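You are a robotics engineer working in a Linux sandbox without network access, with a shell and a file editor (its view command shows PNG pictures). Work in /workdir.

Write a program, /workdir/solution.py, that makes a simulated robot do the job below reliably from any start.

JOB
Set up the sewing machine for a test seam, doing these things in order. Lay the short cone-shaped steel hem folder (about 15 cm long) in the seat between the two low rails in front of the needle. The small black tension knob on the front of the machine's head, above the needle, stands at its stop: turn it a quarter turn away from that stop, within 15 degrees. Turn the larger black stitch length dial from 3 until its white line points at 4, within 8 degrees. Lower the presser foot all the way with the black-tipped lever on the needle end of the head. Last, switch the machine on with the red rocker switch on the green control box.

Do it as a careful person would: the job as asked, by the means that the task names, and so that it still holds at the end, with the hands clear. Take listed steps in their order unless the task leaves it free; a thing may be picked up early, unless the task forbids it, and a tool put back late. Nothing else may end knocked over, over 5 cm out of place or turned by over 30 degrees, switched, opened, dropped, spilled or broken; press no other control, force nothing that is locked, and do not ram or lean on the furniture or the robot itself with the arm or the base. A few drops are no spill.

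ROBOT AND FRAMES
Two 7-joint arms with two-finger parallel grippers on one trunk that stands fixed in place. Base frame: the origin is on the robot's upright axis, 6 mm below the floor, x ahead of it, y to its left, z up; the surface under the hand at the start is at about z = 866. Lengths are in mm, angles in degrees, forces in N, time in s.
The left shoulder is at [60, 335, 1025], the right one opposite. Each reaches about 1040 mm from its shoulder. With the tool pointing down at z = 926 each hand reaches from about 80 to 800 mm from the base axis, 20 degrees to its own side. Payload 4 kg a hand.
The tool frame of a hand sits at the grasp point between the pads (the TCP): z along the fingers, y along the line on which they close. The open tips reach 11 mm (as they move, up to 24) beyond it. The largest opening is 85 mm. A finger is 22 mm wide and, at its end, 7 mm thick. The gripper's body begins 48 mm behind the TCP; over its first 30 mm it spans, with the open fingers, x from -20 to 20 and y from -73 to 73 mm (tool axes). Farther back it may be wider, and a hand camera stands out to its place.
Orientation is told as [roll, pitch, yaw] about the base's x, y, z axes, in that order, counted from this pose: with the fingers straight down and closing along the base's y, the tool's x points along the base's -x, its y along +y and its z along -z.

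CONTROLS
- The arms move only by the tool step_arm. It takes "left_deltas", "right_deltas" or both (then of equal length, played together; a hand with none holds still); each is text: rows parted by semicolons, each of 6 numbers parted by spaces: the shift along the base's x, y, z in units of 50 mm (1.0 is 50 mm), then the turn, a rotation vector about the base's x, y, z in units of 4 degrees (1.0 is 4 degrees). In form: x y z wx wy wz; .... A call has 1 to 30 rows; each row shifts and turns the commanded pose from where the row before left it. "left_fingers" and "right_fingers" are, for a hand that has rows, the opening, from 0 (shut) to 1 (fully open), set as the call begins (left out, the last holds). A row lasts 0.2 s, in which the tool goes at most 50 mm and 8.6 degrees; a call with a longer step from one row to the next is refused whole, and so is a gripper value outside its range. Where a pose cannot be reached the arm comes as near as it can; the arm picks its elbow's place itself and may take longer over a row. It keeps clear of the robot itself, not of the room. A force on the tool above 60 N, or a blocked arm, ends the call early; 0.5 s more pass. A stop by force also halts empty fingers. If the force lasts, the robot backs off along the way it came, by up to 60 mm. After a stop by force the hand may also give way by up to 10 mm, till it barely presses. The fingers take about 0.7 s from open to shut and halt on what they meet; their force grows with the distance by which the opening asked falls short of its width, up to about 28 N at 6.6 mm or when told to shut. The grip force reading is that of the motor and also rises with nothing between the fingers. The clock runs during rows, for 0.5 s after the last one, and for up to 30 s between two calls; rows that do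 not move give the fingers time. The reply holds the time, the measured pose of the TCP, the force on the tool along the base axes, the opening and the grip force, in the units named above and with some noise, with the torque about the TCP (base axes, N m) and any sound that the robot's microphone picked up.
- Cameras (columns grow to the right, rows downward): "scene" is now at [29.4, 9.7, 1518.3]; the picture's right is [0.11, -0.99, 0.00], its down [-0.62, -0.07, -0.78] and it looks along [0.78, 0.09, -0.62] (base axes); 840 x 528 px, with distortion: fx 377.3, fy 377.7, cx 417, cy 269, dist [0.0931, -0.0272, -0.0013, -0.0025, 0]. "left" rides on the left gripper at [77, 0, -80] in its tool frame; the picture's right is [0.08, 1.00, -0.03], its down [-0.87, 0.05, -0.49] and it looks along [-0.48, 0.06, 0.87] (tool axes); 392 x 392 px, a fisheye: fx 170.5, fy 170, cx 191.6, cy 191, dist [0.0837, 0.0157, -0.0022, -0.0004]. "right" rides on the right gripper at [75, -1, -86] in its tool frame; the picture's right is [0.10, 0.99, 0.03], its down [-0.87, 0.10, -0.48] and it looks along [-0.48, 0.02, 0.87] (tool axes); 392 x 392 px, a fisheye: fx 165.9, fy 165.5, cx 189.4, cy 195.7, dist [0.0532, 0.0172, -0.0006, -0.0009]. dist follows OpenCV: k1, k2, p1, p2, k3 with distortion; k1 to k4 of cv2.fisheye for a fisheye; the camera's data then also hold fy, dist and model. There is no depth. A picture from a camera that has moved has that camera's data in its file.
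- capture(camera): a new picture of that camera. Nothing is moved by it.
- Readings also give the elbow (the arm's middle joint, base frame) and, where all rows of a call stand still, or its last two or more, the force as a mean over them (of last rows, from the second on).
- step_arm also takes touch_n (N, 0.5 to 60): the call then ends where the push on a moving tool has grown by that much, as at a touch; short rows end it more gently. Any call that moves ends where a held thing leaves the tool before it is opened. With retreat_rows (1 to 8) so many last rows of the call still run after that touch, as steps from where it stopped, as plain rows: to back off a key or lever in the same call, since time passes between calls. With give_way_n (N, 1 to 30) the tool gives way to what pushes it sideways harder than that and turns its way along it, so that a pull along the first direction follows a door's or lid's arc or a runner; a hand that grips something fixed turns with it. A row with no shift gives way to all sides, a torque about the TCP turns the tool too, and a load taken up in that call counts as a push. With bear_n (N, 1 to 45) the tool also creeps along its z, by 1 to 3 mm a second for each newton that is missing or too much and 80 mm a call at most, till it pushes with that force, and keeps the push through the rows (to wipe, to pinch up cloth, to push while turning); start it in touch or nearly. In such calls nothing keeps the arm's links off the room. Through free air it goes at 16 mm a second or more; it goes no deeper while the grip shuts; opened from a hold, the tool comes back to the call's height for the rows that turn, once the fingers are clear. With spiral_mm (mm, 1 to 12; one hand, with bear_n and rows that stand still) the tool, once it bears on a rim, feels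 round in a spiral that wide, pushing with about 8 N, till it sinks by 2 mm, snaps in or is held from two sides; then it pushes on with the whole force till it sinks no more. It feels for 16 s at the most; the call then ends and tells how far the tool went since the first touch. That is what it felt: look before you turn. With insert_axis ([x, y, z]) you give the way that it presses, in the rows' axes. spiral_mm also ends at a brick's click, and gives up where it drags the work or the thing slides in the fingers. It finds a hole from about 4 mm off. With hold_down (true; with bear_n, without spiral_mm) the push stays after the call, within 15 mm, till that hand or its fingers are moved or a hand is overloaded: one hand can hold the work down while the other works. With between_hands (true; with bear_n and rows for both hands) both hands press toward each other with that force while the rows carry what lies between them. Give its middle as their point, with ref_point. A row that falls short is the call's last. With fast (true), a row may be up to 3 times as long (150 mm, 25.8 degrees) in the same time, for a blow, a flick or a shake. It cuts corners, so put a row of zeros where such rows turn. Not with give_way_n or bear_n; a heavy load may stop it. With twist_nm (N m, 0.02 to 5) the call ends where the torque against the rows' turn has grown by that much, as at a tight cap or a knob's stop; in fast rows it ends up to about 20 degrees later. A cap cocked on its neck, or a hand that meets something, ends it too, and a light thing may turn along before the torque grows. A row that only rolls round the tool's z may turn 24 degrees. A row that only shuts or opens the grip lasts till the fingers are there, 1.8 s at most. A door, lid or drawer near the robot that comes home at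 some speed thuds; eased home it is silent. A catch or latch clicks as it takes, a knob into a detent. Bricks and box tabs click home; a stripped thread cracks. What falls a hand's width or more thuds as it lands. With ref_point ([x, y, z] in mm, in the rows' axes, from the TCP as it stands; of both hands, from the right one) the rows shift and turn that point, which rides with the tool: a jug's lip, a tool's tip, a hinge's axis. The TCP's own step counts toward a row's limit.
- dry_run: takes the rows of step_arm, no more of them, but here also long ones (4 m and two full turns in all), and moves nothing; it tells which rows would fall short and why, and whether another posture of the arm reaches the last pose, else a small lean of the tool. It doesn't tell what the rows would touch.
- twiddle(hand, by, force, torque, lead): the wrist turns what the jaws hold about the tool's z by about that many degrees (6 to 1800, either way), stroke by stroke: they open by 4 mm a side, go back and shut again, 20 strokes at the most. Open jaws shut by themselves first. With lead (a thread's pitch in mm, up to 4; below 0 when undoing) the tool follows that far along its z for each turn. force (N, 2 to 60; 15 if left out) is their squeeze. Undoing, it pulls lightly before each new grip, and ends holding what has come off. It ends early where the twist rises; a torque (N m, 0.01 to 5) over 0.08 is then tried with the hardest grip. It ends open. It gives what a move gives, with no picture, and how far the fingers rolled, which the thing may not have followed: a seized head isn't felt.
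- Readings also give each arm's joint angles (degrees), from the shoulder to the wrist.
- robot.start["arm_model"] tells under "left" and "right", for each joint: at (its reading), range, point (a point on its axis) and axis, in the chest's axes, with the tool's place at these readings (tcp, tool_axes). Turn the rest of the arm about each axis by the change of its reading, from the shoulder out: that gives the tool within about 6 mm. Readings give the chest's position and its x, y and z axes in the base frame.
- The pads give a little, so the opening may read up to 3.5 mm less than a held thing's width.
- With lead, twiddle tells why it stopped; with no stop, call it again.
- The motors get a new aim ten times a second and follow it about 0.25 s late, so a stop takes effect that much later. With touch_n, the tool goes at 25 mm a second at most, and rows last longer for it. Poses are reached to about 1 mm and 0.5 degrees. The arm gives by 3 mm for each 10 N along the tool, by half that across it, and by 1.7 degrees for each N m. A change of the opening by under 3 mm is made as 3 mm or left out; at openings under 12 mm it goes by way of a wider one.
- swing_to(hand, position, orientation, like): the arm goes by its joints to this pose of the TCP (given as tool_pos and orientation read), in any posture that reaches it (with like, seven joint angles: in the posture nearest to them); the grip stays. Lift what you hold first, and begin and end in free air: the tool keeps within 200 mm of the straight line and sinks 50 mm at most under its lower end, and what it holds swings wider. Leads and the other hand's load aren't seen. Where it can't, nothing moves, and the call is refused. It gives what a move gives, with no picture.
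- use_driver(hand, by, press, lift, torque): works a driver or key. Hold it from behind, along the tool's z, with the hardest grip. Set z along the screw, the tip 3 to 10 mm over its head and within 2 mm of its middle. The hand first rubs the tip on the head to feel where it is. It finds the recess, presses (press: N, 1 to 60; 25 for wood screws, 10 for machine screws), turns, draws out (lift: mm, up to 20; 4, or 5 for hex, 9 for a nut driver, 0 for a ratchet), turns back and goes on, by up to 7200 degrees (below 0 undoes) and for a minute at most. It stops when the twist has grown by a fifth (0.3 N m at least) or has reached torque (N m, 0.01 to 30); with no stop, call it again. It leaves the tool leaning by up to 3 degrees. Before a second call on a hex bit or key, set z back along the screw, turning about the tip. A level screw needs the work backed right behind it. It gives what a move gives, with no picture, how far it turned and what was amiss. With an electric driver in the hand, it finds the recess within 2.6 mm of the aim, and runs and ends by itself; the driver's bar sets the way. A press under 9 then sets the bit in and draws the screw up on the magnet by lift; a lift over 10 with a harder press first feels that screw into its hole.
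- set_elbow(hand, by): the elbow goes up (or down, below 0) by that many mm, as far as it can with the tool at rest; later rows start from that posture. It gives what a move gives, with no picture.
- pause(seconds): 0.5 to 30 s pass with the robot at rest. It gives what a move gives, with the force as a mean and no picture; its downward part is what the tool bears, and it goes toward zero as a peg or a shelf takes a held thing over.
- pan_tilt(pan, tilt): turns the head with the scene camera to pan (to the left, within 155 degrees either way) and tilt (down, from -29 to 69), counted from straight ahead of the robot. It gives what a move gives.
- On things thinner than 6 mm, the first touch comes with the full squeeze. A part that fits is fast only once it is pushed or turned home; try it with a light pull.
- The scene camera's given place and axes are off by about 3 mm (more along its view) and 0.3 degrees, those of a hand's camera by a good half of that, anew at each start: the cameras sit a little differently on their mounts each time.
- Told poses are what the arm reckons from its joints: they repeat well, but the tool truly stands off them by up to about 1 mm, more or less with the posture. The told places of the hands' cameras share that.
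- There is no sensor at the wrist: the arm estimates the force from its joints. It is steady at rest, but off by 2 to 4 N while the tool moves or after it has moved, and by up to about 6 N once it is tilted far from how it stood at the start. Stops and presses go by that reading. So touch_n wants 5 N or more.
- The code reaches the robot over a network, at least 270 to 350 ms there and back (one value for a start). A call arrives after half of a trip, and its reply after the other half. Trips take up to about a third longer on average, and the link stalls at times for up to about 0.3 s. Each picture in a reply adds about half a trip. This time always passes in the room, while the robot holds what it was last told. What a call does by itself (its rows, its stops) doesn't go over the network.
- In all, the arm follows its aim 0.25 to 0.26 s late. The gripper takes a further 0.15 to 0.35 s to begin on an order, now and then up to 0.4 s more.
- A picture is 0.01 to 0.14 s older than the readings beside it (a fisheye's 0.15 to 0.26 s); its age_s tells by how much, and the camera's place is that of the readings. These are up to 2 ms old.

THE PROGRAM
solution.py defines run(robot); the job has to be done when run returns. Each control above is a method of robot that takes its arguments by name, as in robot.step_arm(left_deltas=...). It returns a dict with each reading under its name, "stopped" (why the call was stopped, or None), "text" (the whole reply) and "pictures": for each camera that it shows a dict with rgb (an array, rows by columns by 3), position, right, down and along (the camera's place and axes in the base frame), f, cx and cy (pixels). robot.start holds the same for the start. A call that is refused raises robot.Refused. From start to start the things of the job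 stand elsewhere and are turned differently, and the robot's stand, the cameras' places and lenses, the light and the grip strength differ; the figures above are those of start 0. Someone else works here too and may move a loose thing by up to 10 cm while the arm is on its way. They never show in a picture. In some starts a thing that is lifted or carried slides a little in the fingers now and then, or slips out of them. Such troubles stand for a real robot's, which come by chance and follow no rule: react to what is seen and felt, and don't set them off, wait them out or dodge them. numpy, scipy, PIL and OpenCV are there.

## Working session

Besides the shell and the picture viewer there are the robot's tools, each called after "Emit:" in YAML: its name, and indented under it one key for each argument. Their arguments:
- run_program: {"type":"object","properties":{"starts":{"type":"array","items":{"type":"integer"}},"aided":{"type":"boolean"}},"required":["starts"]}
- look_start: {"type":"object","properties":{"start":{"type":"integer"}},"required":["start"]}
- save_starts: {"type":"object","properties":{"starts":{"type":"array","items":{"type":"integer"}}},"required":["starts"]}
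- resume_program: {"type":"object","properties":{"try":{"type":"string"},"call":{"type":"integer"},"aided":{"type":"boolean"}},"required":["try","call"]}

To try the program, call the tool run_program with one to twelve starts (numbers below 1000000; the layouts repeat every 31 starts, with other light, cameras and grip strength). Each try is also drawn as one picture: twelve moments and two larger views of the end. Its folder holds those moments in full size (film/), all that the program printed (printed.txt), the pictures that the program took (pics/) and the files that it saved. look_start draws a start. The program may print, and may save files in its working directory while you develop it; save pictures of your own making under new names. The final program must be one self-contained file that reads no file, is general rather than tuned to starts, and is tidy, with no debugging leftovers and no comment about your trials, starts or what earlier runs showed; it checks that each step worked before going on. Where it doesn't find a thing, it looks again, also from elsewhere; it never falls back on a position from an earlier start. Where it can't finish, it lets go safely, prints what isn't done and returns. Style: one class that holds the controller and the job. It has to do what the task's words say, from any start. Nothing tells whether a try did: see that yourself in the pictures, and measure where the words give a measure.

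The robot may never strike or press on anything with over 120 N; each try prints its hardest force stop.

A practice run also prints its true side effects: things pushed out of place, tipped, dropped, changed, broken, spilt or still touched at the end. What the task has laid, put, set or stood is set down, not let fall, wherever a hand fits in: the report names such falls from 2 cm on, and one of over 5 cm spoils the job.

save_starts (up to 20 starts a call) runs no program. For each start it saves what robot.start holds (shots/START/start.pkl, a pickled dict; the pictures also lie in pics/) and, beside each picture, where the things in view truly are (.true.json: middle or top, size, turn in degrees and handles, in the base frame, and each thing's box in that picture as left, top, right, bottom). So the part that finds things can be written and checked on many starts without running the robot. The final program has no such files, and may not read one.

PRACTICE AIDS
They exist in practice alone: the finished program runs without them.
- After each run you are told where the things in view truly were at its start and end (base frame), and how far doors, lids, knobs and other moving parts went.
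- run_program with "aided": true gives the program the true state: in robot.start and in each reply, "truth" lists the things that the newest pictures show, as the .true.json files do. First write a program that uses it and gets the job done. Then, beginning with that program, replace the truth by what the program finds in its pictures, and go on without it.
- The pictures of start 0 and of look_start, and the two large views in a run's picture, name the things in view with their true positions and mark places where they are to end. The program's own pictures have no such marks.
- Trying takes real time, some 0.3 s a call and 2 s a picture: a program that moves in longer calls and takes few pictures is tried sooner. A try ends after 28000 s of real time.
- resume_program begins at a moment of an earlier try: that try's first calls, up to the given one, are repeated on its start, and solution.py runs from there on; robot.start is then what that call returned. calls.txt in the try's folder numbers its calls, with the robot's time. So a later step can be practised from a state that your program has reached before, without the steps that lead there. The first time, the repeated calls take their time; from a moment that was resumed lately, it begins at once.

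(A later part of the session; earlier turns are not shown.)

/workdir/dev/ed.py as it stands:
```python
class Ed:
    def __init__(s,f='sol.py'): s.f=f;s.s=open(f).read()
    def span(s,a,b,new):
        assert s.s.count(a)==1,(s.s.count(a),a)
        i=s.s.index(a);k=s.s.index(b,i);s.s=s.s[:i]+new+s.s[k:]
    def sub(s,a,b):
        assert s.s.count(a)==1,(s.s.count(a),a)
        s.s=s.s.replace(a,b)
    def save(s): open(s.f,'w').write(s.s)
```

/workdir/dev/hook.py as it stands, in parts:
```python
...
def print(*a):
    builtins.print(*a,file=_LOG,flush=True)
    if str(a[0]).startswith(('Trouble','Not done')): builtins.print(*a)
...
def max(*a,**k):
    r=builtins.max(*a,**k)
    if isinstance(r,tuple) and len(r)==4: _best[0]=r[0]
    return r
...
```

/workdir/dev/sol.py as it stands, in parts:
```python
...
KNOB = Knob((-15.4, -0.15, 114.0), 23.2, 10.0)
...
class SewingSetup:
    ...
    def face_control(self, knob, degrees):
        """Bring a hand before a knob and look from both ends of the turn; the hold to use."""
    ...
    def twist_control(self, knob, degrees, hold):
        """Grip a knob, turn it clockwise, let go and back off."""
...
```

Emit:
run_program:
  starts: [11,24]
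  aided: true

```text
start 11: the program ran to its end; ended at 119 s after 62 calls; force stops 0; side effects: none; picture: runs/010_start11/film.png
truly, at the start (base frame, mm): short hem folder middle [652.0, 100.0, 840.0], turned -117.0 degrees; folder seat top [749.0, 183.0, 832.0], turned -84.0 degrees; thread tension knob middle [786.0, 180.0, 942.0], turned to 0.0 degrees (shut 0.0, open 180.0); stitch length dial middle [802.0, -51.0, 952.0], turned to 40.0 degrees (shut 0.0, open 120.0); presser foot lever middle [811.0, 253.0, 975.0], turned to 59.4 degrees (shut 0.0, open 60.0); power switch middle [790.0, -185.0, 876.0], turned to -12.0 degrees (shut -12.0, open 12.0); flat screwdriver middle [535.0, -73.0, 846.0], turned -70.0 degrees
truly, at the end (base frame, mm): short hem folder middle [652.0, 100.0, 840.0], turned -117.0 degrees; folder seat top [749.0, 183.0, 832.0], turned -84.0 degrees; thread tension knob middle [786.0, 180.0, 942.0], turned to 32.4 degrees (shut 0.0, open 180.0); stitch length dial middle [802.0, -51.0, 952.0], turned to 40.0 degrees (shut 0.0, open 120.0); presser foot lever middle [811.0, 253.0, 975.0], turned to 59.4 degrees (shut 0.0, open 60.0); power switch middle [790.0, -185.0, 876.0], turned to -12.0 degrees (shut -12.0, open 12.0); thread take-up lever middle [794.0, 197.0, 1003.0], turned to 0.0 degrees (shut 0.0, open 56.0); lid middle [695.0, 329.0, 954.0], turned 75.0 degrees; bobbin winder lever middle [859.0, -9.0, 1064.0], turned to 36.0 degrees (shut 36.0, open -14.0); oil bottle middle [695.0, 329.0, 894.0], turned 75.0 degrees; presser foot middle [849.0, 206.0, 878.0], slid to 11.3 (shut 0.0, open 13.0); reverse lever middle [788.0, -37.0, 895.0], turned to -0.0 degrees (shut 0.0, open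 22.0); flat screwdriver middle [535.0, -73.0, 846.0], turned -70.0 degrees; bobbin slide plate middle [832.0, 259.0, 832.0], slid to 0.0 (shut 0.0, open 78.0); canvas test swatch middle [663.0, 433.0, 832.0], its own corners [[563.0, 454.0, 831.0], [573.0, 389.0, 831.0], [762.0, 416.0, 832.0], [752.0, 479.0, 831.0]], 100% lying open; handwheel middle [878.0, -149.0, 1006.0], turned to 0.0 degrees (shut 0.0, open 360.0)
truly, parts that move: thread tension knob turns from 0 (shut) to 180 (open) degrees: 0 at the start, 0 to 37.2 on the way, 32.4 at the end; stitch length dial turns from 0 (shut) to 120 (open) degrees: 40 at the start, 40 to 40 on the way, 40 at the end; presser foot lever turns from 0 (shut) to 60 (open) degrees: 59.4 at the start, 59.4 to 59.4 on the way, 59.4 at the end; power switch turns from -12 (shut) to 12 (open) degrees: -12 at the start, -12 to -12 on the way, -12 at the end; bobbin winder lever turns from 36 (shut) to -14 (open) degrees: 36 at the start, 36 to 36 on the way, 36 at the end; reverse lever turns from 0 (shut) to 22 (open) degrees: -0 at the start, -0 to -0 on the way, -0 at the end; presser foot slides from 0 (shut) to 13 (open) mm: 11.3 at the start, 11.3 to 11.3 on the way, 11.3 at the end; bobbin slide plate slides from 0 (shut) to 78 (open) mm: 0 at the start, 0 to 0 on the way, 0 at the end

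start 24: the program ran to its end; ended at 137 s after 63 calls; force stops 0; side effects: none; picture: runs/010_start24/film.png
truly, at the start (base frame, mm): short hem folder middle [427.0, 82.0, 851.0], turned 34.0 degrees; folder seat top [593.0, 132.0, 844.0], turned -86.0 degrees; thread tension knob middle [630.0, 127.0, 954.0], turned to 0.0 degrees (shut 0.0, open 180.0); stitch length dial middle [635.0, -105.0, 964.0], turned to 40.0 degrees (shut 0.0, open 120.0); presser foot lever middle [658.0, 199.0, 986.0], turned to 58.7 degrees (shut 0.0, open 60.0); power switch middle [617.0, -239.0, 887.0], turned to -12.0 degrees (shut -12.0, open 12.0); flat screwdriver middle [469.0, -178.0, 857.0], turned -66.0 degrees; bobbin winder lever middle [694.0, -66.0, 1077.0], turned to 36.0 degrees (shut 36.0, open -14.0); reverse lever middle [622.0, -91.0, 907.0], turned to -0.0 degrees (shut 0.0, open 22.0); handwheel middle [707.0, -207.0, 1018.0], turned to 0.0 degrees (shut 0.0, open 360.0); sew button middle [621.0, -295.0, 888.0], slid to -0.0 (shut 0.0, open 5.0); lid middle [570.0, -422.0, 965.0], turned 148.0 degrees; oil bottle middle [570.0, -422.0, 906.0], turned 148.0 degrees; control box cable middle [706.0, -205.0, 847.0]; cut tape length middle [504.0, -477.0, 843.0], its own corners [[526.0, -351.0, 843.0], [466.0, -355.0, 843.0], [482.0, -604.0, 843.0], [542.0, -600.0, 843.0]], 100% lying open; empty bobbin middle [702.0, -371.0, 848.0], turned -115.0 degrees
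truly, at the end (base frame, mm): short hem folder middle [427.0, 82.0, 851.0], turned 34.0 degrees; folder seat top [593.0, 132.0, 844.0], turned -86.0 degrees; thread tension knob middle [630.0, 127.0, 954.0], turned to 29.2 degrees (shut 0.0, open 180.0); stitch length dial middle [635.0, -105.0, 964.0], turned to 40.0 degrees (shut 0.0, open 120.0); presser foot lever middle [658.0, 199.0, 986.0], turned to 58.7 degrees (shut 0.0, open 60.0); power switch middle [617.0, -239.0, 887.0], turned to -12.0 degrees (shut -12.0, open 12.0); thread take-up lever middle [639.0, 144.0, 1015.0], turned to 0.0 degrees (shut 0.0, open 56.0); bobbin winder lever middle [694.0, -66.0, 1077.0], turned to 36.0 degrees (shut 36.0, open -14.0); presser foot middle [694.0, 150.0, 889.0], slid to 11.2 (shut 0.0, open 13.0); reverse lever middle [622.0, -91.0, 907.0], turned to -0.0 degrees (shut 0.0, open 22.0); bobbin slide plate middle [680.0, 204.0, 843.0], slid to 0.0 (shut 0.0, open 79.0); handwheel middle [707.0, -207.0, 1018.0], turned to 0.0 degrees (shut 0.0, open 360.0); canvas test swatch middle [518.0, 387.0, 844.0], its own corners [[419.0, 413.0, 843.0], [426.0, 347.0, 843.0], [617.0, 365.0, 843.0], [610.0, 429.0, 843.0]], 100% lying open; flat screwdriver middle [469.0, -178.0, 857.0], turned -66.0 degrees
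truly, parts that move: thread tension knob turns from 0 (shut) to 180 (open) degrees: 0 at the start, 0 to 37.4 on the way, 29.2 at the end; stitch length dial turns from 0 (shut) to 120 (open) degrees: 40 at the start, 40 to 40 on the way, 40 at the end; presser foot lever turns from 0 (shut) to 60 (open) degrees: 58.7 at the start, 58.7 to 58.7 on the way, 58.7 at the end; power switch turns from -12 (shut) to 12 (open) degrees: -12 at the start, -12 to -12 on the way, -12 at the end; bobbin winder lever turns from 36 (shut) to -14 (open) degrees: 36 at the start, 36 to 36 on the way, 36 at the end; reverse lever turns from 0 (shut) to 22 (open) degrees: -0 at the start, -0 to -0 on the way, -0 at the end; handwheel turns from 0 (shut) to 360 (open) degrees: 0 at the start, 0 to 0 on the way, 0 at the end; sew button slides from 0 (shut) to 5 (open) mm: -0 at the start, -0 to -0 on the way, -0 at the end
```

```bash
cd /workdir && paste <(grep TQ runs/010_start11/log.txt | cut -c1-60) <(grep TQ runs/010_start24/log.txt| cut -c1-60)
```

```text
TQ -9 -0.21 roll -8.9 knob 0.0 None None	TQ -9 0.08 roll -8.7 knob 0.0 None None
TQ 9 -0.18 roll -0.1 knob 0.0 None None	TQ 9 -0.05 roll 0.1 knob 0.0 None None
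TQ grip 0.11 roll -0.1 knob 0.0 None None	TQ grip -0.02 roll 0.1 knob 0.0 None None
TQ -6 1.13 roll -4.3 knob -0.0 None None	TQ -6 -0.01 roll -5.5 knob 0.0 None None
TQ -6 1.21 roll -10.1 knob -0.0 None None	TQ -6 0.21 roll -11.3 knob -0.0 None None
TQ -6 1.41 roll -16.0 knob -0.0 None None	TQ -6 0.56 roll -17.0 knob -0.0 None None
TQ 6 0.09 roll -12.4 knob 4.2 None None	TQ 6 0.11 roll -11.9 knob 5.2 None None
TQ 6 0.14 roll -6.2 knob 10.4 None None	TQ 6 0.14 roll -6.0 knob 10.9 None None
TQ 9 0.05 roll 2.6 knob 19.2 None None	TQ 9 -0.06 roll 3.1 knob 19.9 None None
TQ 9 -0.35 roll 11.7 knob 28.3 None None	TQ 9 0.03 roll 12.0 knob 28.6 None None
TQ 9 -0.27 roll 20.8 knob 37.2 None None	TQ 9 0.04 roll 20.9 knob 37.4 None None
TQ -9 0.19 roll 11.9 knob 28.2 None None	TQ -9 0.10 roll 11.9 knob 28.4 None None
TQ -9 -0.44 roll 3.1 knob 19.4 None None	TQ -9 0.11 roll 3.1 knob 19.6 None None
TQ -9 -0.12 roll 1.3 knob 17.7 stopped in row 2 (left hand):	TQ -9 -0.15 roll -6.0 knob 10.5 None None
TQ -9 -0.30 roll -7.4 knob 8.8 None None	TQ -9 0.15 roll -14.9 knob 1.7 None None
TQ -9 0.10 roll -9.2 knob 7.1 stopped in row 2 (left hand): 	TQ -9 0.22 roll -17.6 knob 2.2 stopped in row 3 (right hand)
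TQ 9 0.00 roll 0.2 knob 15.9 None None	TQ 9 0.11 roll -8.2 knob 11.4 None None
TQ 9 -0.01 roll 9.1 knob 24.5 None None	TQ 9 -0.08 roll 0.5 knob 20.0 None None
TQ 9 0.08 roll 18.0 knob 32.6 None None	TQ 9 0.17 roll 9.8 knob 29.2 None None
```

```bash
cd /workdir/dev && python3 - <<'EOF'
from ed import Ed
e=Ed()
e.span("        if self.turned[KNOB] < 85:","    def set_dial",'''        hold = self.face_control(KNOB, 90)
        for _ in range(3):
            self.twist_control(KNOB, 90 - self.turned[KNOB], hold)
            if abs(self.turned[KNOB] - 90) < 5:
                return
        raise RuntimeError(f"the knob has turned by {self.turned[KNOB]:.0f} degrees")

''')
e.sub("axis * degrees / count]] * count,\n","axis * degrees / count]] * count, twist_nm=1.2,\n")
e.save()
EOF
cat > rep.py <<'EOF'
import sys,glob,re,numpy as np
for d in sorted(glob.glob('/workdir/runs/'+sys.argv[1]+'*')):
    L=open(d+'/log.txt').read().splitlines()
    sp=[l.split() for l in L if l.startswith('SPOT')]
    g=lambda k:[l for l in L if k in l]
    F=max(int(re.search(r' F(\d+) ',l).group(1)) for l in L if re.search(r' F(\d+) ',l))
    er=[np.abs([float(v) for v in re.findall(r'-?\d+\.\d*',l.split('err')[1])]).max() for l in g('ALIGN') if 'err' in l and 'e+' not in l]
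    print(d.split('start')[1],'t',g('END')[0].split()[2],'spot',' '.join(s[2][0]+s[3][1:]+('!' if s[4]=='None' else '') for s in sp),'| picks',len([l for l in g('pick_folder/grip')]),'slips',len(g('left the tool')),'blk',len(g('blocked')),'dry',len(g('DRY')),'ref',len(g('REFUSED')),'F',F,'noalign',len([l for l in g('ALIGN') if 'False' in l]),('err %.0f>%.1f'%(er[0],max(er[3:]))) if len(er)>3 else '','dial',[l.split()[1] for l in g('DIAL')],'ang',['%.0f'%float(l.split()[2]) for l in g('ANGLE')],'ez',min(int(re.search(r'ez(-?\d+)',l).group(1)) for l in L if ' ez' in l))
EOF
cd ..; cat dev/sol.py dev/hook.py > solution.py
```

```text
(no output)
```

Emit:
run_program:
  starts: [33,34,35,39,41,43,45,46]
  aided: true

```text
start 33: the program ran to its end; ended at 283 s after 118 calls; force stops 0; side effects: none; picture: runs/011_start33/film.png
truly, at the start (base frame, mm): short hem folder middle [631.0, 46.0, 918.0], turned 58.0 degrees; folder seat top [774.0, 120.0, 909.0], turned -88.0 degrees; thread tension knob middle [815.0, 113.0, 1029.0], turned to 0.0 degrees (shut 0.0, open 180.0); stitch length dial middle [814.0, -138.0, 1039.0], turned to 40.0 degrees (shut 0.0, open 120.0); presser foot lever middle [847.0, 191.0, 1064.0], turned to 58.8 degrees (shut 0.0, open 60.0); power switch middle [791.0, -283.0, 957.0], turned to -12.0 degrees (shut -12.0, open 12.0); flat screwdriver middle [604.0, -172.0, 924.0], turned -28.0 degrees
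truly, at the end (base frame, mm): short hem folder middle [770.0, 119.0, 919.0], turned -177.0 degrees; folder seat top [774.0, 120.0, 909.0], turned -88.0 degrees; thread tension knob middle [815.0, 113.0, 1029.0], turned to 88.6 degrees (shut 0.0, open 180.0); stitch length dial middle [814.0, -138.0, 1039.0], turned to 80.6 degrees (shut 0.0, open 120.0); presser foot lever middle [843.0, 191.0, 1011.0], turned to -0.0 degrees (shut 0.0, open 60.0); power switch middle [792.0, -283.0, 957.0], turned to 12.0 degrees (shut -12.0, open 12.0); lid middle [772.0, -448.0, 1041.0], turned -146.0 degrees; sew button middle [794.0, -343.0, 958.0], slid to -0.0 (shut 0.0, open 5.0); flat screwdriver middle [604.0, -172.0, 924.0], turned -28.0 degrees; handwheel middle [890.0, -251.0, 1099.0], turned to 0.0 degrees (shut 0.0, open 360.0); oil bottle middle [772.0, -448.0, 977.0], turned -146.0 degrees; reverse lever middle [800.0, -123.0, 978.0], turned to -0.0 degrees (shut 0.0, open 22.0); bobbin winder lever middle [880.0, -98.0, 1162.0], turned to 36.0 degrees (shut 36.0, open -14.0); cut tape length middle [663.0, -538.0, 908.0], its own corners [[690.0, -401.0, 908.0], [624.0, -404.0, 908.0], [636.0, -674.0, 908.0], [701.0, -671.0, 908.0]], 100% lying open; control box cable middle [888.0, -248.0, 914.0]; empty bobbin middle [883.0, -481.0, 914.0], turned -136.0 degrees
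truly, parts that move: thread tension knob turns from 0 (shut) to 180 (open) degrees: 0 at the start, 0 to 88.6 on the way, 88.6 at the end; stitch length dial turns from 0 (shut) to 120 (open) degrees: 40 at the start, 40 to 80.6 on the way, 80.6 at the end; presser foot lever turns from 0 (shut) to 60 (open) degrees: 58.8 at the start, -0 to 58.8 on the way, -0 at the end; power switch turns from -12 (shut) to 12 (open) degrees: -12 at the start, -12 to 12 on the way, 12 at the end; bobbin winder lever turns from 36 (shut) to -14 (open) degrees: 36 at the start, 36 to 36 on the way, 36 at the end; reverse lever turns from 0 (shut) to 22 (open) degrees: -0 at the start, -0 to -0 on the way, -0 at the end; presser foot slides from 0 (shut) to 15 (open) mm: 12.2 at the start, 0 to 12.2 on the way, -0 at the end; bobbin slide plate slides from 0 (shut) to 85 (open) mm: 0 at the start, 0 to 0 on the way, 0 at the end

start 34: the program ran to its end; ended at 262 s after 117 calls; force stops 0; side effects: none; picture: runs/011_start34/film.png
truly, at the start (base frame, mm): short hem folder middle [430.0, 68.0, 914.0], turned -43.0 degrees; folder seat top [791.0, 177.0, 906.0], turned -87.0 degrees; thread tension knob middle [830.0, 171.0, 1025.0], turned to 0.0 degrees (shut 0.0, open 180.0); stitch length dial middle [832.0, -79.0, 1035.0], turned to 40.0 degrees (shut 0.0, open 120.0); presser foot lever middle [862.0, 249.0, 1060.0], turned to 58.9 degrees (shut 0.0, open 60.0); power switch middle [810.0, -223.0, 953.0], turned to -12.0 degrees (shut -12.0, open 12.0); flat screwdriver middle [590.0, -184.0, 921.0], turned -87.0 degrees
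truly, at the end (base frame, mm): short hem folder middle [786.0, 177.0, 916.0], turned -178.0 degrees; folder seat top [791.0, 177.0, 906.0], turned -87.0 degrees; thread tension knob middle [830.0, 171.0, 1025.0], turned to 88.3 degrees (shut 0.0, open 180.0); stitch length dial middle [832.0, -79.0, 1035.0], turned to 81.3 degrees (shut 0.0, open 120.0); presser foot lever middle [858.0, 248.0, 1007.0], turned to -0.0 degrees (shut 0.0, open 60.0); power switch middle [811.0, -223.0, 953.0], turned to 12.0 degrees (shut -12.0, open 12.0); flat screwdriver middle [590.0, -184.0, 921.0], turned -87.0 degrees; sew button middle [813.0, -282.0, 954.0], slid to -0.0 (shut 0.0, open 5.0); handwheel middle [908.0, -190.0, 1094.0], turned to 0.0 degrees (shut 0.0, open 360.0); reverse lever middle [818.0, -64.0, 974.0], turned to -0.0 degrees (shut 0.0, open 22.0); bobbin winder lever middle [897.0, -38.0, 1157.0], turned to 36.0 degrees (shut 36.0, open -14.0); cut tape length middle [685.0, -477.0, 905.0], its own corners [[710.0, -341.0, 905.0], [646.0, -344.0, 905.0], [659.0, -612.0, 905.0], [724.0, -609.0, 905.0]], 100% lying open; control box cable middle [906.0, -188.0, 910.0]; empty bobbin middle [912.0, -362.0, 910.0], turned -126.0 degrees
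truly, parts that move: thread tension knob turns from 0 (shut) to 180 (open) degrees: 0 at the start, 0 to 88.3 on the way, 88.3 at the end; stitch length dial turns from 0 (shut) to 120 (open) degrees: 40 at the start, 40 to 81.3 on the way, 81.3 at the end; presser foot lever turns from 0 (shut) to 60 (open) degrees: 58.9 at the start, -0 to 58.9 on the way, -0 at the end; power switch turns from -12 (shut) to 12 (open) degrees: -12 at the start, -12 to 12 on the way, 12 at the end; bobbin winder lever turns from 36 (shut) to -14 (open) degrees: 36 at the start, 36 to 36 on the way, 36 at the end; reverse lever turns from 0 (shut) to 22 (open) degrees: -0 at the start, -0 to -0 on the way, -0 at the end; presser foot slides from 0 (shut) to 14 (open) mm: 12.1 at the start, -0 to 12.1 on the way, -0 at the end; bobbin slide plate slides from 0 (shut) to 85 (open) mm: 0 at the start, 0 to 0 on the way, 0 at the end

start 35: the program ran to its end; ended at 287 s after 122 calls; force stops 0; side effects: none; picture: runs/011_start35/film.png
truly, at the start (base frame, mm): short hem folder middle [561.0, 151.0, 871.0], turned -63.0 degrees; folder seat top [683.0, 207.0, 864.0], turned -90.0 degrees; thread tension knob middle [721.0, 199.0, 975.0], turned to 0.0 degrees (shut 0.0, open 180.0); stitch length dial middle [709.0, -36.0, 985.0], turned to 40.0 degrees (shut 0.0, open 120.0); presser foot lever middle [755.0, 270.0, 1008.0], turned to 59.3 degrees (shut 0.0, open 60.0); power switch middle [680.0, -169.0, 908.0], turned to -12.0 degrees (shut -12.0, open 12.0); lid middle [538.0, -250.0, 987.0], turned -58.0 degrees; oil bottle middle [538.0, -250.0, 927.0], turned -58.0 degrees; flat screwdriver middle [574.0, -76.0, 877.0], turned -71.0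 degrees; bobbin winder lever middle [772.0, -1.0, 1099.0], turned to 36.0 degrees (shut 36.0, open -14.0); reverse lever middle [696.0, -20.0, 928.0], turned to -0.0 degrees (shut 0.0, open 22.0); handwheel middle [774.0, -144.0, 1040.0], turned to 0.0 degrees (shut 0.0, open 360.0); sew button middle [680.0, -225.0, 909.0], slid to -0.0 (shut 0.0, open 5.0)
truly, at the end (base frame, mm): short hem folder middle [678.0, 209.0, 873.0], turned -179.0 degrees; folder seat top [683.0, 207.0, 864.0], turned -90.0 degrees; thread tension knob middle [721.0, 199.0, 975.0], turned to 89.6 degrees (shut 0.0, open 180.0); stitch length dial middle [709.0, -36.0, 985.0], turned to 79.5 degrees (shut 0.0, open 120.0); presser foot lever middle [751.0, 270.0, 958.0], turned to -0.0 degrees (shut 0.0, open 60.0); power switch middle [681.0, -169.0, 908.0], turned to 12.0 degrees (shut -12.0, open 12.0); lid middle [538.0, -250.0, 987.0], turned -58.0 degrees; oil bottle middle [538.0, -250.0, 927.0], turned -58.0 degrees; flat screwdriver middle [574.0, -76.0, 877.0], turned -71.0 degrees; sew button middle [680.0, -225.0, 909.0], slid to -0.0 (shut 0.0, open 5.0); handwheel middle [774.0, -144.0, 1040.0], turned to 0.0 degrees (shut 0.0, open 360.0); reverse lever middle [696.0, -20.0, 928.0], turned to -0.0 degrees (shut 0.0, open 22.0); bobbin winder lever middle [772.0, -1.0, 1099.0], turned to 36.0 degrees (shut 36.0, open -14.0); cut tape length middle [549.0, -401.0, 863.0], its own corners [[581.0, -275.0, 863.0], [520.0, -274.0, 863.0], [518.0, -526.0, 863.0], [579.0, -527.0, 863.0]], 100% lying open; control box cable middle [773.0, -141.0, 867.0]; empty bobbin middle [780.0, -344.0, 867.0], turned -117.0 degrees
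truly, parts that move: thread tension knob turns from 0 (shut) to 180 (open) degrees: 0 at the start, 0 to 89.6 on the way, 89.6 at the end; stitch length dial turns from 0 (shut) to 120 (open) degrees: 40 at the start, 40 to 79.5 on the way, 79.5 at the end; presser foot lever turns from 0 (shut) to 60 (open) degrees: 59.3 at the start, -0 to 59.3 on the way, -0 at the end; power switch turns from -12 (shut) to 12 (open) degrees: -12 at the start, -12 to 12 on the way, 12 at the end; bobbin winder lever turns from 36 (shut) to -14 (open) degrees: 36 at the start, 36 to 36 on the way, 36 at the end; reverse lever turns from 0 (shut) to 22 (open) degrees: -0 at the start, -0 to -0 on the way, -0 at the end; handwheel turns from 0 (shut) to 360 (open) degrees: 0 at the start, 0 to 0 on the way, 0 at the end; sew button slides from 0 (shut) to 5 (open) mm: -0 at the start, -0 to -0 on the way, -0 at the end

start 39: the program ran to its end; ended at 254 s after 116 calls; force stops 0; side effects: none; picture: runs/011_start39/film.png
truly, at the start (base frame, mm): short hem folder middle [508.0, 41.0, 869.0], turned -35.0 degrees; folder seat top [752.0, 103.0, 861.0], turned -95.0 degrees; thread tension knob middle [788.0, 92.0, 973.0], turned to 0.0 degrees (shut 0.0, open 180.0); stitch length dial middle [759.0, -143.0, 983.0], turned to 40.0 degrees (shut 0.0, open 120.0); presser foot lever middle [828.0, 161.0, 1007.0], turned to 59.3 degrees (shut 0.0, open 60.0); power switch middle [720.0, -275.0, 906.0], turned to -12.0 degrees (shut -12.0, open 12.0); lid middle [513.0, -332.0, 985.0], turned -24.0 degrees; flat screwdriver middle [496.0, -173.0, 875.0], turned -131.0 degrees; oil bottle middle [513.0, -332.0, 925.0], turned -24.0 degrees
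truly, at the end (base frame, mm): short hem folder middle [748.0, 104.0, 870.0], turned 176.0 degrees; folder seat top [752.0, 103.0, 861.0], turned -95.0 degrees; thread tension knob middle [788.0, 92.0, 973.0], turned to 89.6 degrees (shut 0.0, open 180.0); stitch length dial middle [759.0, -143.0, 983.0], turned to 81.4 degrees (shut 0.0, open 120.0); presser foot lever middle [824.0, 161.0, 957.0], turned to -0.0 degrees (shut 0.0, open 60.0); power switch middle [721.0, -275.0, 906.0], turned to 12.0 degrees (shut -12.0, open 12.0); lid middle [513.0, -332.0, 985.0], turned -24.0 degrees; oil bottle middle [513.0, -332.0, 925.0], turned -24.0 degrees; sew button middle [716.0, -331.0, 907.0], slid to -0.0 (shut 0.0, open 5.0); flat screwdriver middle [496.0, -173.0, 875.0], turned -131.0 degrees; handwheel middle [816.0, -256.0, 1039.0], turned to 0.0 degrees (shut 0.0, open 360.0); reverse lever middle [748.0, -126.0, 926.0], turned to -0.0 degrees (shut 0.0, open 22.0); bobbin winder lever middle [825.0, -112.0, 1098.0], turned to 36.0 degrees (shut 36.0, open -14.0); cut tape length middle [572.0, -497.0, 860.0], its own corners [[612.0, -373.0, 860.0], [551.0, -368.0, 860.0], [531.0, -621.0, 860.0], [592.0, -626.0, 860.0]], 100% lying open; control box cable middle [815.0, -254.0, 865.0]; empty bobbin middle [730.0, -465.0, 865.0], turned -53.0 degrees
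truly, parts that move: thread tension knob turns from 0 (shut) to 180 (open) degrees: 0 at the start, 0 to 89.6 on the way, 89.6 at the end; stitch length dial turns from 0 (shut) to 120 (open) degrees: 40 at the start, 40 to 81.4 on the way, 81.4 at the end; presser foot lever turns from 0 (shut) to 60 (open) degrees: 59.3 at the start, -0 to 59.3 on the way, -0 at the end; power switch turns from -12 (shut) to 12 (open) degrees: -12 at the start, -12 to 12 on the way, 12 at the end; bobbin winder lever turns from 36 (shut) to -14 (open) degrees: 36 at the start, 36 to 36 on the way, 36 at the end; reverse lever turns from 0 (shut) to 22 (open) degrees: -0 at the start, -0 to -0 on the way, -0 at the end; presser foot slides from 0 (shut) to 14 (open) mm: 11.5 at the start, -0 to 11.5 on the way, -0 at the end; bobbin slide plate slides from 0 (shut) to 80 (open) mm: 0 at the start, 0 to 0 on the way, 0 at the end

start 41: the program ran to its end; ended at 291 s after 128 calls; force stops 0; side effects: none; picture: runs/011_start41/film.png
truly, at the start (base frame, mm): short hem folder middle [539.0, 143.0, 854.0], turned -61.0 degrees; folder seat top [704.0, 173.0, 847.0], turned -93.0 degrees; thread tension knob middle [740.0, 163.0, 958.0], turned to 0.0 degrees (shut 0.0, open 180.0); stitch length dial middle [718.0, -70.0, 968.0], turned to 40.0 degrees (shut 0.0, open 120.0); presser foot lever middle [777.0, 232.0, 991.0], turned to 59.3 degrees (shut 0.0, open 60.0); power switch middle [684.0, -202.0, 891.0], turned to -12.0 degrees (shut -12.0, open 12.0); flat screwdriver middle [516.0, -128.0, 860.0], turned -41.0 degrees; lid middle [484.0, 335.0, 969.0], turned 149.0 degrees; oil bottle middle [484.0, 335.0, 910.0], turned 149.0 degrees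; reverse lever middle [707.0, -54.0, 911.0], turned to -0.0 degrees (shut 0.0, open 22.0); bobbin winder lever middle [782.0, -38.0, 1081.0], turned to 36.0 degrees (shut 36.0, open -14.0); sew button middle [682.0, -257.0, 892.0], slid to -0.0 (shut 0.0, open 5.0)
truly, at the end (base frame, mm): short hem folder middle [694.0, 174.0, 856.0], turned 177.0 degrees; folder seat top [704.0, 173.0, 847.0], turned -93.0 degrees; thread tension knob middle [740.0, 163.0, 958.0], turned to 89.0 degrees (shut 0.0, open 180.0); stitch length dial middle [718.0, -70.0, 968.0], turned to 80.4 degrees (shut 0.0, open 120.0); presser foot lever middle [774.0, 233.0, 941.0], turned to -0.0 degrees (shut 0.0, open 60.0); power switch middle [685.0, -202.0, 891.0], turned to 12.0 degrees (shut -12.0, open 12.0); flat screwdriver middle [516.0, -128.0, 860.0], turned -41.0 degrees; sew button middle [682.0, -257.0, 892.0], slid to -0.0 (shut 0.0, open 5.0); handwheel middle [779.0, -180.0, 1023.0], turned to 0.0 degrees (shut 0.0, open 360.0); reverse lever middle [707.0, -54.0, 911.0], turned to -0.0 degrees (shut 0.0, open 22.0); bobbin winder lever middle [782.0, -38.0, 1081.0], turned to 36.0 degrees (shut 36.0, open -14.0); empty bobbin middle [675.0, -355.0, 851.0], turned -84.0 degrees; cut tape length middle [544.0, -426.0, 846.0], its own corners [[581.0, -303.0, 846.0], [520.0, -300.0, 846.0], [507.0, -550.0, 846.0], [568.0, -553.0, 846.0]], 100% lying open; control box cable middle [777.0, -178.0, 851.0]; lid middle [484.0, 335.0, 969.0], turned 149.0 degrees; oil bottle middle [484.0, 335.0, 910.0], turned 149.0 degrees
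truly, parts that move: thread tension knob turns from 0 (shut) to 180 (open) degrees: 0 at the start, 0 to 89 on the way, 89 at the end; stitch length dial turns from 0 (shut) to 120 (open) degrees: 40 at the start, 40 to 80.4 on the way, 80.4 at the end; presser foot lever turns from 0 (shut) to 60 (open) degrees: 59.3 at the start, -0 to 59.3 on the way, -0 at the end; power switch turns from -12 (shut) to 12 (open) degrees: -12 at the start, -12 to 12 on the way, 12 at the end; reverse lever turns from 0 (shut) to 22 (open) degrees: -0 at the start, -0 to -0 on the way, -0 at the end; bobbin winder lever turns from 36 (shut) to -14 (open) degrees: 36 at the start, 36 to 36 on the way, 36 at the end; sew button slides from 0 (shut) to 5 (open) mm: -0 at the start, -0 to -0 on the way, -0 at the end; presser foot slides from 0 (shut) to 14 (open) mm: 11.4 at the start, 0 to 11.4 on the way, -0 at the end

start 43: the program ran to its end; ended at 268 s after 122 calls; force stops 0; side effects: none; picture: runs/011_start43/film.png
truly, at the start (base frame, mm): short hem folder middle [545.0, 238.0, 933.0], turned 12.0 degrees; folder seat top [703.0, 308.0, 925.0], turned -84.0 degrees; thread tension knob middle [743.0, 304.0, 1045.0], turned to 0.0 degrees (shut 0.0, open 180.0); stitch length dial middle [759.0, 51.0, 1055.0], turned to 40.0 degrees (shut 0.0, open 120.0); presser foot lever middle [771.0, 384.0, 1080.0], turned to 58.7 degrees (shut 0.0, open 60.0); power switch middle [745.0, -95.0, 972.0], turned to -12.0 degrees (shut -12.0, open 12.0); flat screwdriver middle [495.0, -71.0, 939.0], turned -69.0 degrees; lid middle [603.0, -214.0, 1058.0], turned -84.0 degrees; oil bottle middle [603.0, -216.0, 993.0], turned -84.0 degrees; reverse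 lever middle [744.0, 66.0, 994.0], turned to -0.0 degrees (shut 0.0, open 22.0)
truly, at the end (base frame, mm): short hem folder middle [697.0, 307.0, 935.0], turned -174.0 degrees; folder seat top [703.0, 308.0, 925.0], turned -84.0 degrees; thread tension knob middle [743.0, 304.0, 1045.0], turned to 90.0 degrees (shut 0.0, open 180.0); stitch length dial middle [759.0, 51.0, 1055.0], turned to 80.4 degrees (shut 0.0, open 120.0); presser foot lever middle [767.0, 383.0, 1027.0], turned to -0.0 degrees (shut 0.0, open 60.0); power switch middle [746.0, -95.0, 972.0], turned to 12.0 degrees (shut -12.0, open 12.0); lid middle [603.0, -214.0, 1058.0], turned -84.0 degrees; oil bottle middle [603.0, -216.0, 993.0], turned -84.0 degrees; flat screwdriver middle [495.0, -71.0, 939.0], turned -69.0 degrees; sew button middle [752.0, -155.0, 973.0], slid to -0.0 (shut 0.0, open 5.0); handwheel middle [842.0, -56.0, 1115.0], turned to 0.0 degrees (shut 0.0, open 360.0); reverse lever middle [744.0, 66.0, 994.0], turned to -0.0 degrees (shut 0.0, open 22.0); bobbin winder lever middle [822.0, 97.0, 1178.0], turned to 36.0 degrees (shut 36.0, open -14.0); cut tape length middle [633.0, -359.0, 924.0], its own corners [[652.0, -220.0, 924.0], [586.0, -227.0, 924.0], [615.0, -497.0, 924.0], [680.0, -490.0, 924.0]], 100% lying open; control box cable middle [840.0, -54.0, 929.0]; empty bobbin middle [854.0, -283.0, 929.0], turned -75.0 degrees
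truly, parts that move: thread tension knob turns from 0 (shut) to 180 (open) degrees: 0 at the start, 0 to 90 on the way, 90 at the end; stitch length dial turns from 0 (shut) to 120 (open) degrees: 40 at the start, 40 to 80.4 on the way, 80.4 at the end; presser foot lever turns from 0 (shut) to 60 (open) degrees: 58.7 at the start, -0 to 58.7 on the way, -0 at the end; power switch turns from -12 (shut) to 12 (open) degrees: -12 at the start, -12 to 12 on the way, 12 at the end; reverse lever turns from 0 (shut) to 22 (open) degrees: -0 at the start, -0 to -0 on the way, -0 at the end; bobbin winder lever turns from 36 (shut) to -14 (open) degrees: 36 at the start, 36 to 36 on the way, 36 at the end; presser foot slides from 0 (shut) to 15 (open) mm: 12.2 at the start, -0 to 12.2 on the way, -0 at the end; bobbin slide plate slides from 0 (shut) to 86 (open) mm: 0 at the start, 0 to 0 on the way, 0 at the end

start 45: the program ran to its end; ended at 258 s after 117 calls; force stops 0; side effects: none; picture: runs/011_start45/film.png
truly, at the start (base frame, mm): short hem folder middle [482.0, 94.0, 850.0], turned -54.0 degrees; folder seat top [763.0, 144.0, 842.0], turned -95.0 degrees; thread tension knob middle [798.0, 133.0, 951.0], turned to 0.0 degrees (shut 0.0, open 180.0); stitch length dial middle [768.0, -94.0, 961.0], turned to 40.0 degrees (shut 0.0, open 120.0); presser foot lever middle [837.0, 200.0, 983.0], turned to 59.4 degrees (shut 0.0, open 60.0); power switch middle [730.0, -222.0, 885.0], turned to -12.0 degrees (shut -12.0, open 12.0); flat screwdriver middle [601.0, -121.0, 855.0], turned -88.0 degrees
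truly, at the end (base frame, mm): short hem folder middle [758.0, 145.0, 851.0], turned 175.0 degrees; folder seat top [763.0, 144.0, 842.0], turned -95.0 degrees; thread tension knob middle [798.0, 133.0, 951.0], turned to 89.8 degrees (shut 0.0, open 180.0); stitch length dial middle [768.0, -94.0, 961.0], turned to 80.4 degrees (shut 0.0, open 120.0); presser foot lever middle [833.0, 200.0, 935.0], turned to -0.0 degrees (shut 0.0, open 60.0); power switch middle [731.0, -222.0, 885.0], turned to 12.0 degrees (shut -12.0, open 12.0); flat screwdriver middle [601.0, -121.0, 855.0], turned -88.0 degrees; sew button middle [726.0, -277.0, 886.0], slid to -0.0 (shut 0.0, open 5.0); handwheel middle [823.0, -205.0, 1015.0], turned to 0.0 degrees (shut 0.0, open 360.0); reverse lever middle [758.0, -78.0, 905.0], turned to -0.0 degrees (shut 0.0, open 22.0); bobbin winder lever middle [832.0, -65.0, 1072.0], turned to 36.0 degrees (shut 36.0, open -14.0); empty bobbin middle [723.0, -371.0, 846.0], turned -97.0 degrees; cut tape length middle [584.0, -437.0, 841.0], its own corners [[625.0, -317.0, 841.0], [565.0, -312.0, 841.0], [544.0, -557.0, 841.0], [603.0, -562.0, 841.0]], 100% lying open; control box cable middle [822.0, -202.0, 846.0]; thread take-up lever middle [810.0, 148.0, 1012.0], turned to 0.0 degrees (shut 0.0, open 56.0); sewing machine cord middle [943.0, -304.0, 845.0]
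truly, parts that move: thread tension knob turns from 0 (shut) to 180 (open) degrees: 0 at the start, 0 to 89.8 on the way, 89.8 at the end; stitch length dial turns from 0 (shut) to 120 (open) degrees: 40 at the start, 40 to 80.4 on the way, 80.4 at the end; presser foot lever turns from 0 (shut) to 60 (open) degrees: 59.4 at the start, -0 to 59.4 on the way, -0 at the end; power switch turns from -12 (shut) to 12 (open) degrees: -12 at the start, -12 to 12 on the way, 12 at the end; bobbin winder lever turns from 36 (shut) to -14 (open) degrees: 36 at the start, 36 to 36 on the way, 36 at the end; reverse lever turns from 0 (shut) to 22 (open) degrees: -0 at the start, -0 to -0 on the way, -0 at the end; presser foot slides from 0 (shut) to 13 (open) mm: 11.2 at the start, -0 to 11.2 on the way, -0 at the end; bobbin slide plate slides from 0 (shut) to 78 (open) mm: 0 at the start, 0 to 0 on the way, 0 at the end

start 46: the program ran to its end; ended at 245 s after 117 calls; force stops 0; side effects: none; picture: runs/011_start46/film.png
truly, at the start (base frame, mm): short hem folder middle [415.0, -148.0, 865.0], turned -86.0 degrees; folder seat top [751.0, -59.0, 857.0], turned -97.0 degrees; thread tension knob middle [787.0, -71.0, 969.0], turned to 0.0 degrees (shut 0.0, open 180.0); stitch length dial middle [750.0, -303.0, 978.0], turned to 40.0 degrees (shut 0.0, open 120.0); presser foot lever middle [828.0, -4.0, 1002.0], turned to 59.3 degrees (shut 0.0, open 60.0); power switch middle [707.0, -432.0, 901.0], turned to -12.0 degrees (shut -12.0, open 12.0); canvas test swatch middle [724.0, 208.0, 857.0], its own corners [[629.0, 252.0, 856.0], [624.0, 185.0, 856.0], [818.0, 168.0, 857.0], [822.0, 233.0, 856.0]], 100% lying open; flat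 screwdriver middle [455.0, -354.0, 871.0], turned -108.0 degrees
truly, at the end (base frame, mm): short hem folder middle [747.0, -57.0, 867.0], turned 172.0 degrees; folder seat top [751.0, -59.0, 857.0], turned -97.0 degrees; thread tension knob middle [787.0, -71.0, 969.0], turned to 88.8 degrees (shut 0.0, open 180.0); stitch length dial middle [750.0, -303.0, 978.0], turned to 81.0 degrees (shut 0.0, open 120.0); presser foot lever middle [825.0, -4.0, 952.0], turned to -0.0 degrees (shut 0.0, open 60.0); power switch middle [708.0, -432.0, 901.0], turned to 12.0 degrees (shut -12.0, open 12.0); lid middle [561.0, -560.0, 981.0], turned -30.0 degrees; oil bottle middle [561.0, -560.0, 921.0], turned -30.0 degrees; sew button middle [701.0, -488.0, 902.0], slid to -0.0 (shut 0.0, open 5.0); flat screwdriver middle [455.0, -354.0, 871.0], turned -108.0 degrees; handwheel middle [803.0, -417.0, 1034.0], turned to 0.0 degrees (shut 0.0, open 360.0); reverse lever middle [739.0, -286.0, 921.0], turned to -0.0 degrees (shut 0.0, open 22.0); bobbin winder lever middle [816.0, -275.0, 1093.0], turned to 36.0 degrees (shut 36.0, open -14.0); cut tape length middle [552.0, -648.0, 856.0], its own corners [[597.0, -527.0, 856.0], [536.0, -520.0, 856.0], [507.0, -770.0, 856.0], [568.0, -777.0, 856.0]], 100% lying open; control box cable middle [802.0, -415.0, 861.0]; empty bobbin middle [780.0, -637.0, 861.0], turned -79.0 degrees
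truly, parts that move: thread tension knob turns from 0 (shut) to 180 (open) degrees: 0 at the start, 0 to 88.8 on the way, 88.8 at the end; stitch length dial turns from 0 (shut) to 120 (open) degrees: 40 at the start, 40 to 81.1 on the way, 81 at the end; presser foot lever turns from 0 (shut) to 60 (open) degrees: 59.3 at the start, -0 to 59.3 on the way, -0 at the end; power switch turns from -12 (shut) to 12 (open) degrees: -12 at the start, -12 to 12 on the way, 12 at the end; bobbin winder lever turns from 36 (shut) to -14 (open) degrees: 36 at the start, 36 to 36 on the way, 36 at the end; reverse lever turns from 0 (shut) to 22 (open) degrees: -0 at the start, -0 to -0 on the way, -0 at the end; presser foot slides from 0 (shut) to 14 (open) mm: 11.4 at the start, -0 to 11.4 on the way, -0 at the end; bobbin slide plate slides from 0 (shut) to 79 (open) mm: 0 at the start, 0 to 0 on the way, 0 at the end
```

```bash
cd /workdir/dev && python3 rep.py 011
```

```text
33 t 282.3 spot s.90 l.94 l.95 l.94 l.95 l.93 | picks 2 slips 0 blk 0 dry 0 ref 0 F 9 noalign 3 err 7>2.9 dial ['40.7', '81.6'] ang ['2', '7'] ez 368
34 t 261.4 spot s.94 l.94 l.95 l.95 l.96 | picks 2 slips 0 blk 0 dry 0 ref 0 F 9 noalign 2 err 5>2.6 dial ['39.4', '80.9'] ang ['1', '9'] ez 323
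35 t 286.4 spot s.93 l.93 l.95 l.95 l.94 | picks 2 slips 0 blk 0 dry 0 ref 0 F 20 noalign 2 err 7>4.7 dial ['40.8', '80.1'] ang ['2', '6'] ez 316
39 t 254.2 spot s.93 l.93 l.96 l.95 l.98 | picks 2 slips 0 blk 0 dry 0 ref 0 F 9 noalign 2 err 3>2.3 dial ['39.1', '82.0'] ang ['2', '7'] ez 358
41 t 291.0 spot s.93 l.89 l.96 l.94 l.90 r.94 r.94 | picks 2 slips 0 blk 0 dry 0 ref 0 F 14 noalign 2 err 3>2.0 dial ['40.6', '80.4'] ang ['2', '7'] ez 326
43 t 267.6 spot s.94 l.95 l.94 l.95 l.94 | picks 2 slips 0 blk 0 dry 0 ref 0 F 23 noalign 2 err 7>2.5 dial ['40.3', '80.3'] ang ['1', '6'] ez 377
45 t 257.9 spot s.93 l.91 l.96 l.94 l.93 | picks 2 slips 0 blk 0 dry 0 ref 0 F 14 noalign 2 err 5>2.3 dial ['40.4', '80.3'] ang ['1', '9'] ez 378
46 t 244.6 spot s.95 r.94 r.94 r.93 r.94 r.96 | picks 2 slips 0 blk 0 dry 0 ref 0 F 13 noalign 3 err 2>1.2 dial ['39.2', '82.2'] ang ['2', '8'] ez 379
```

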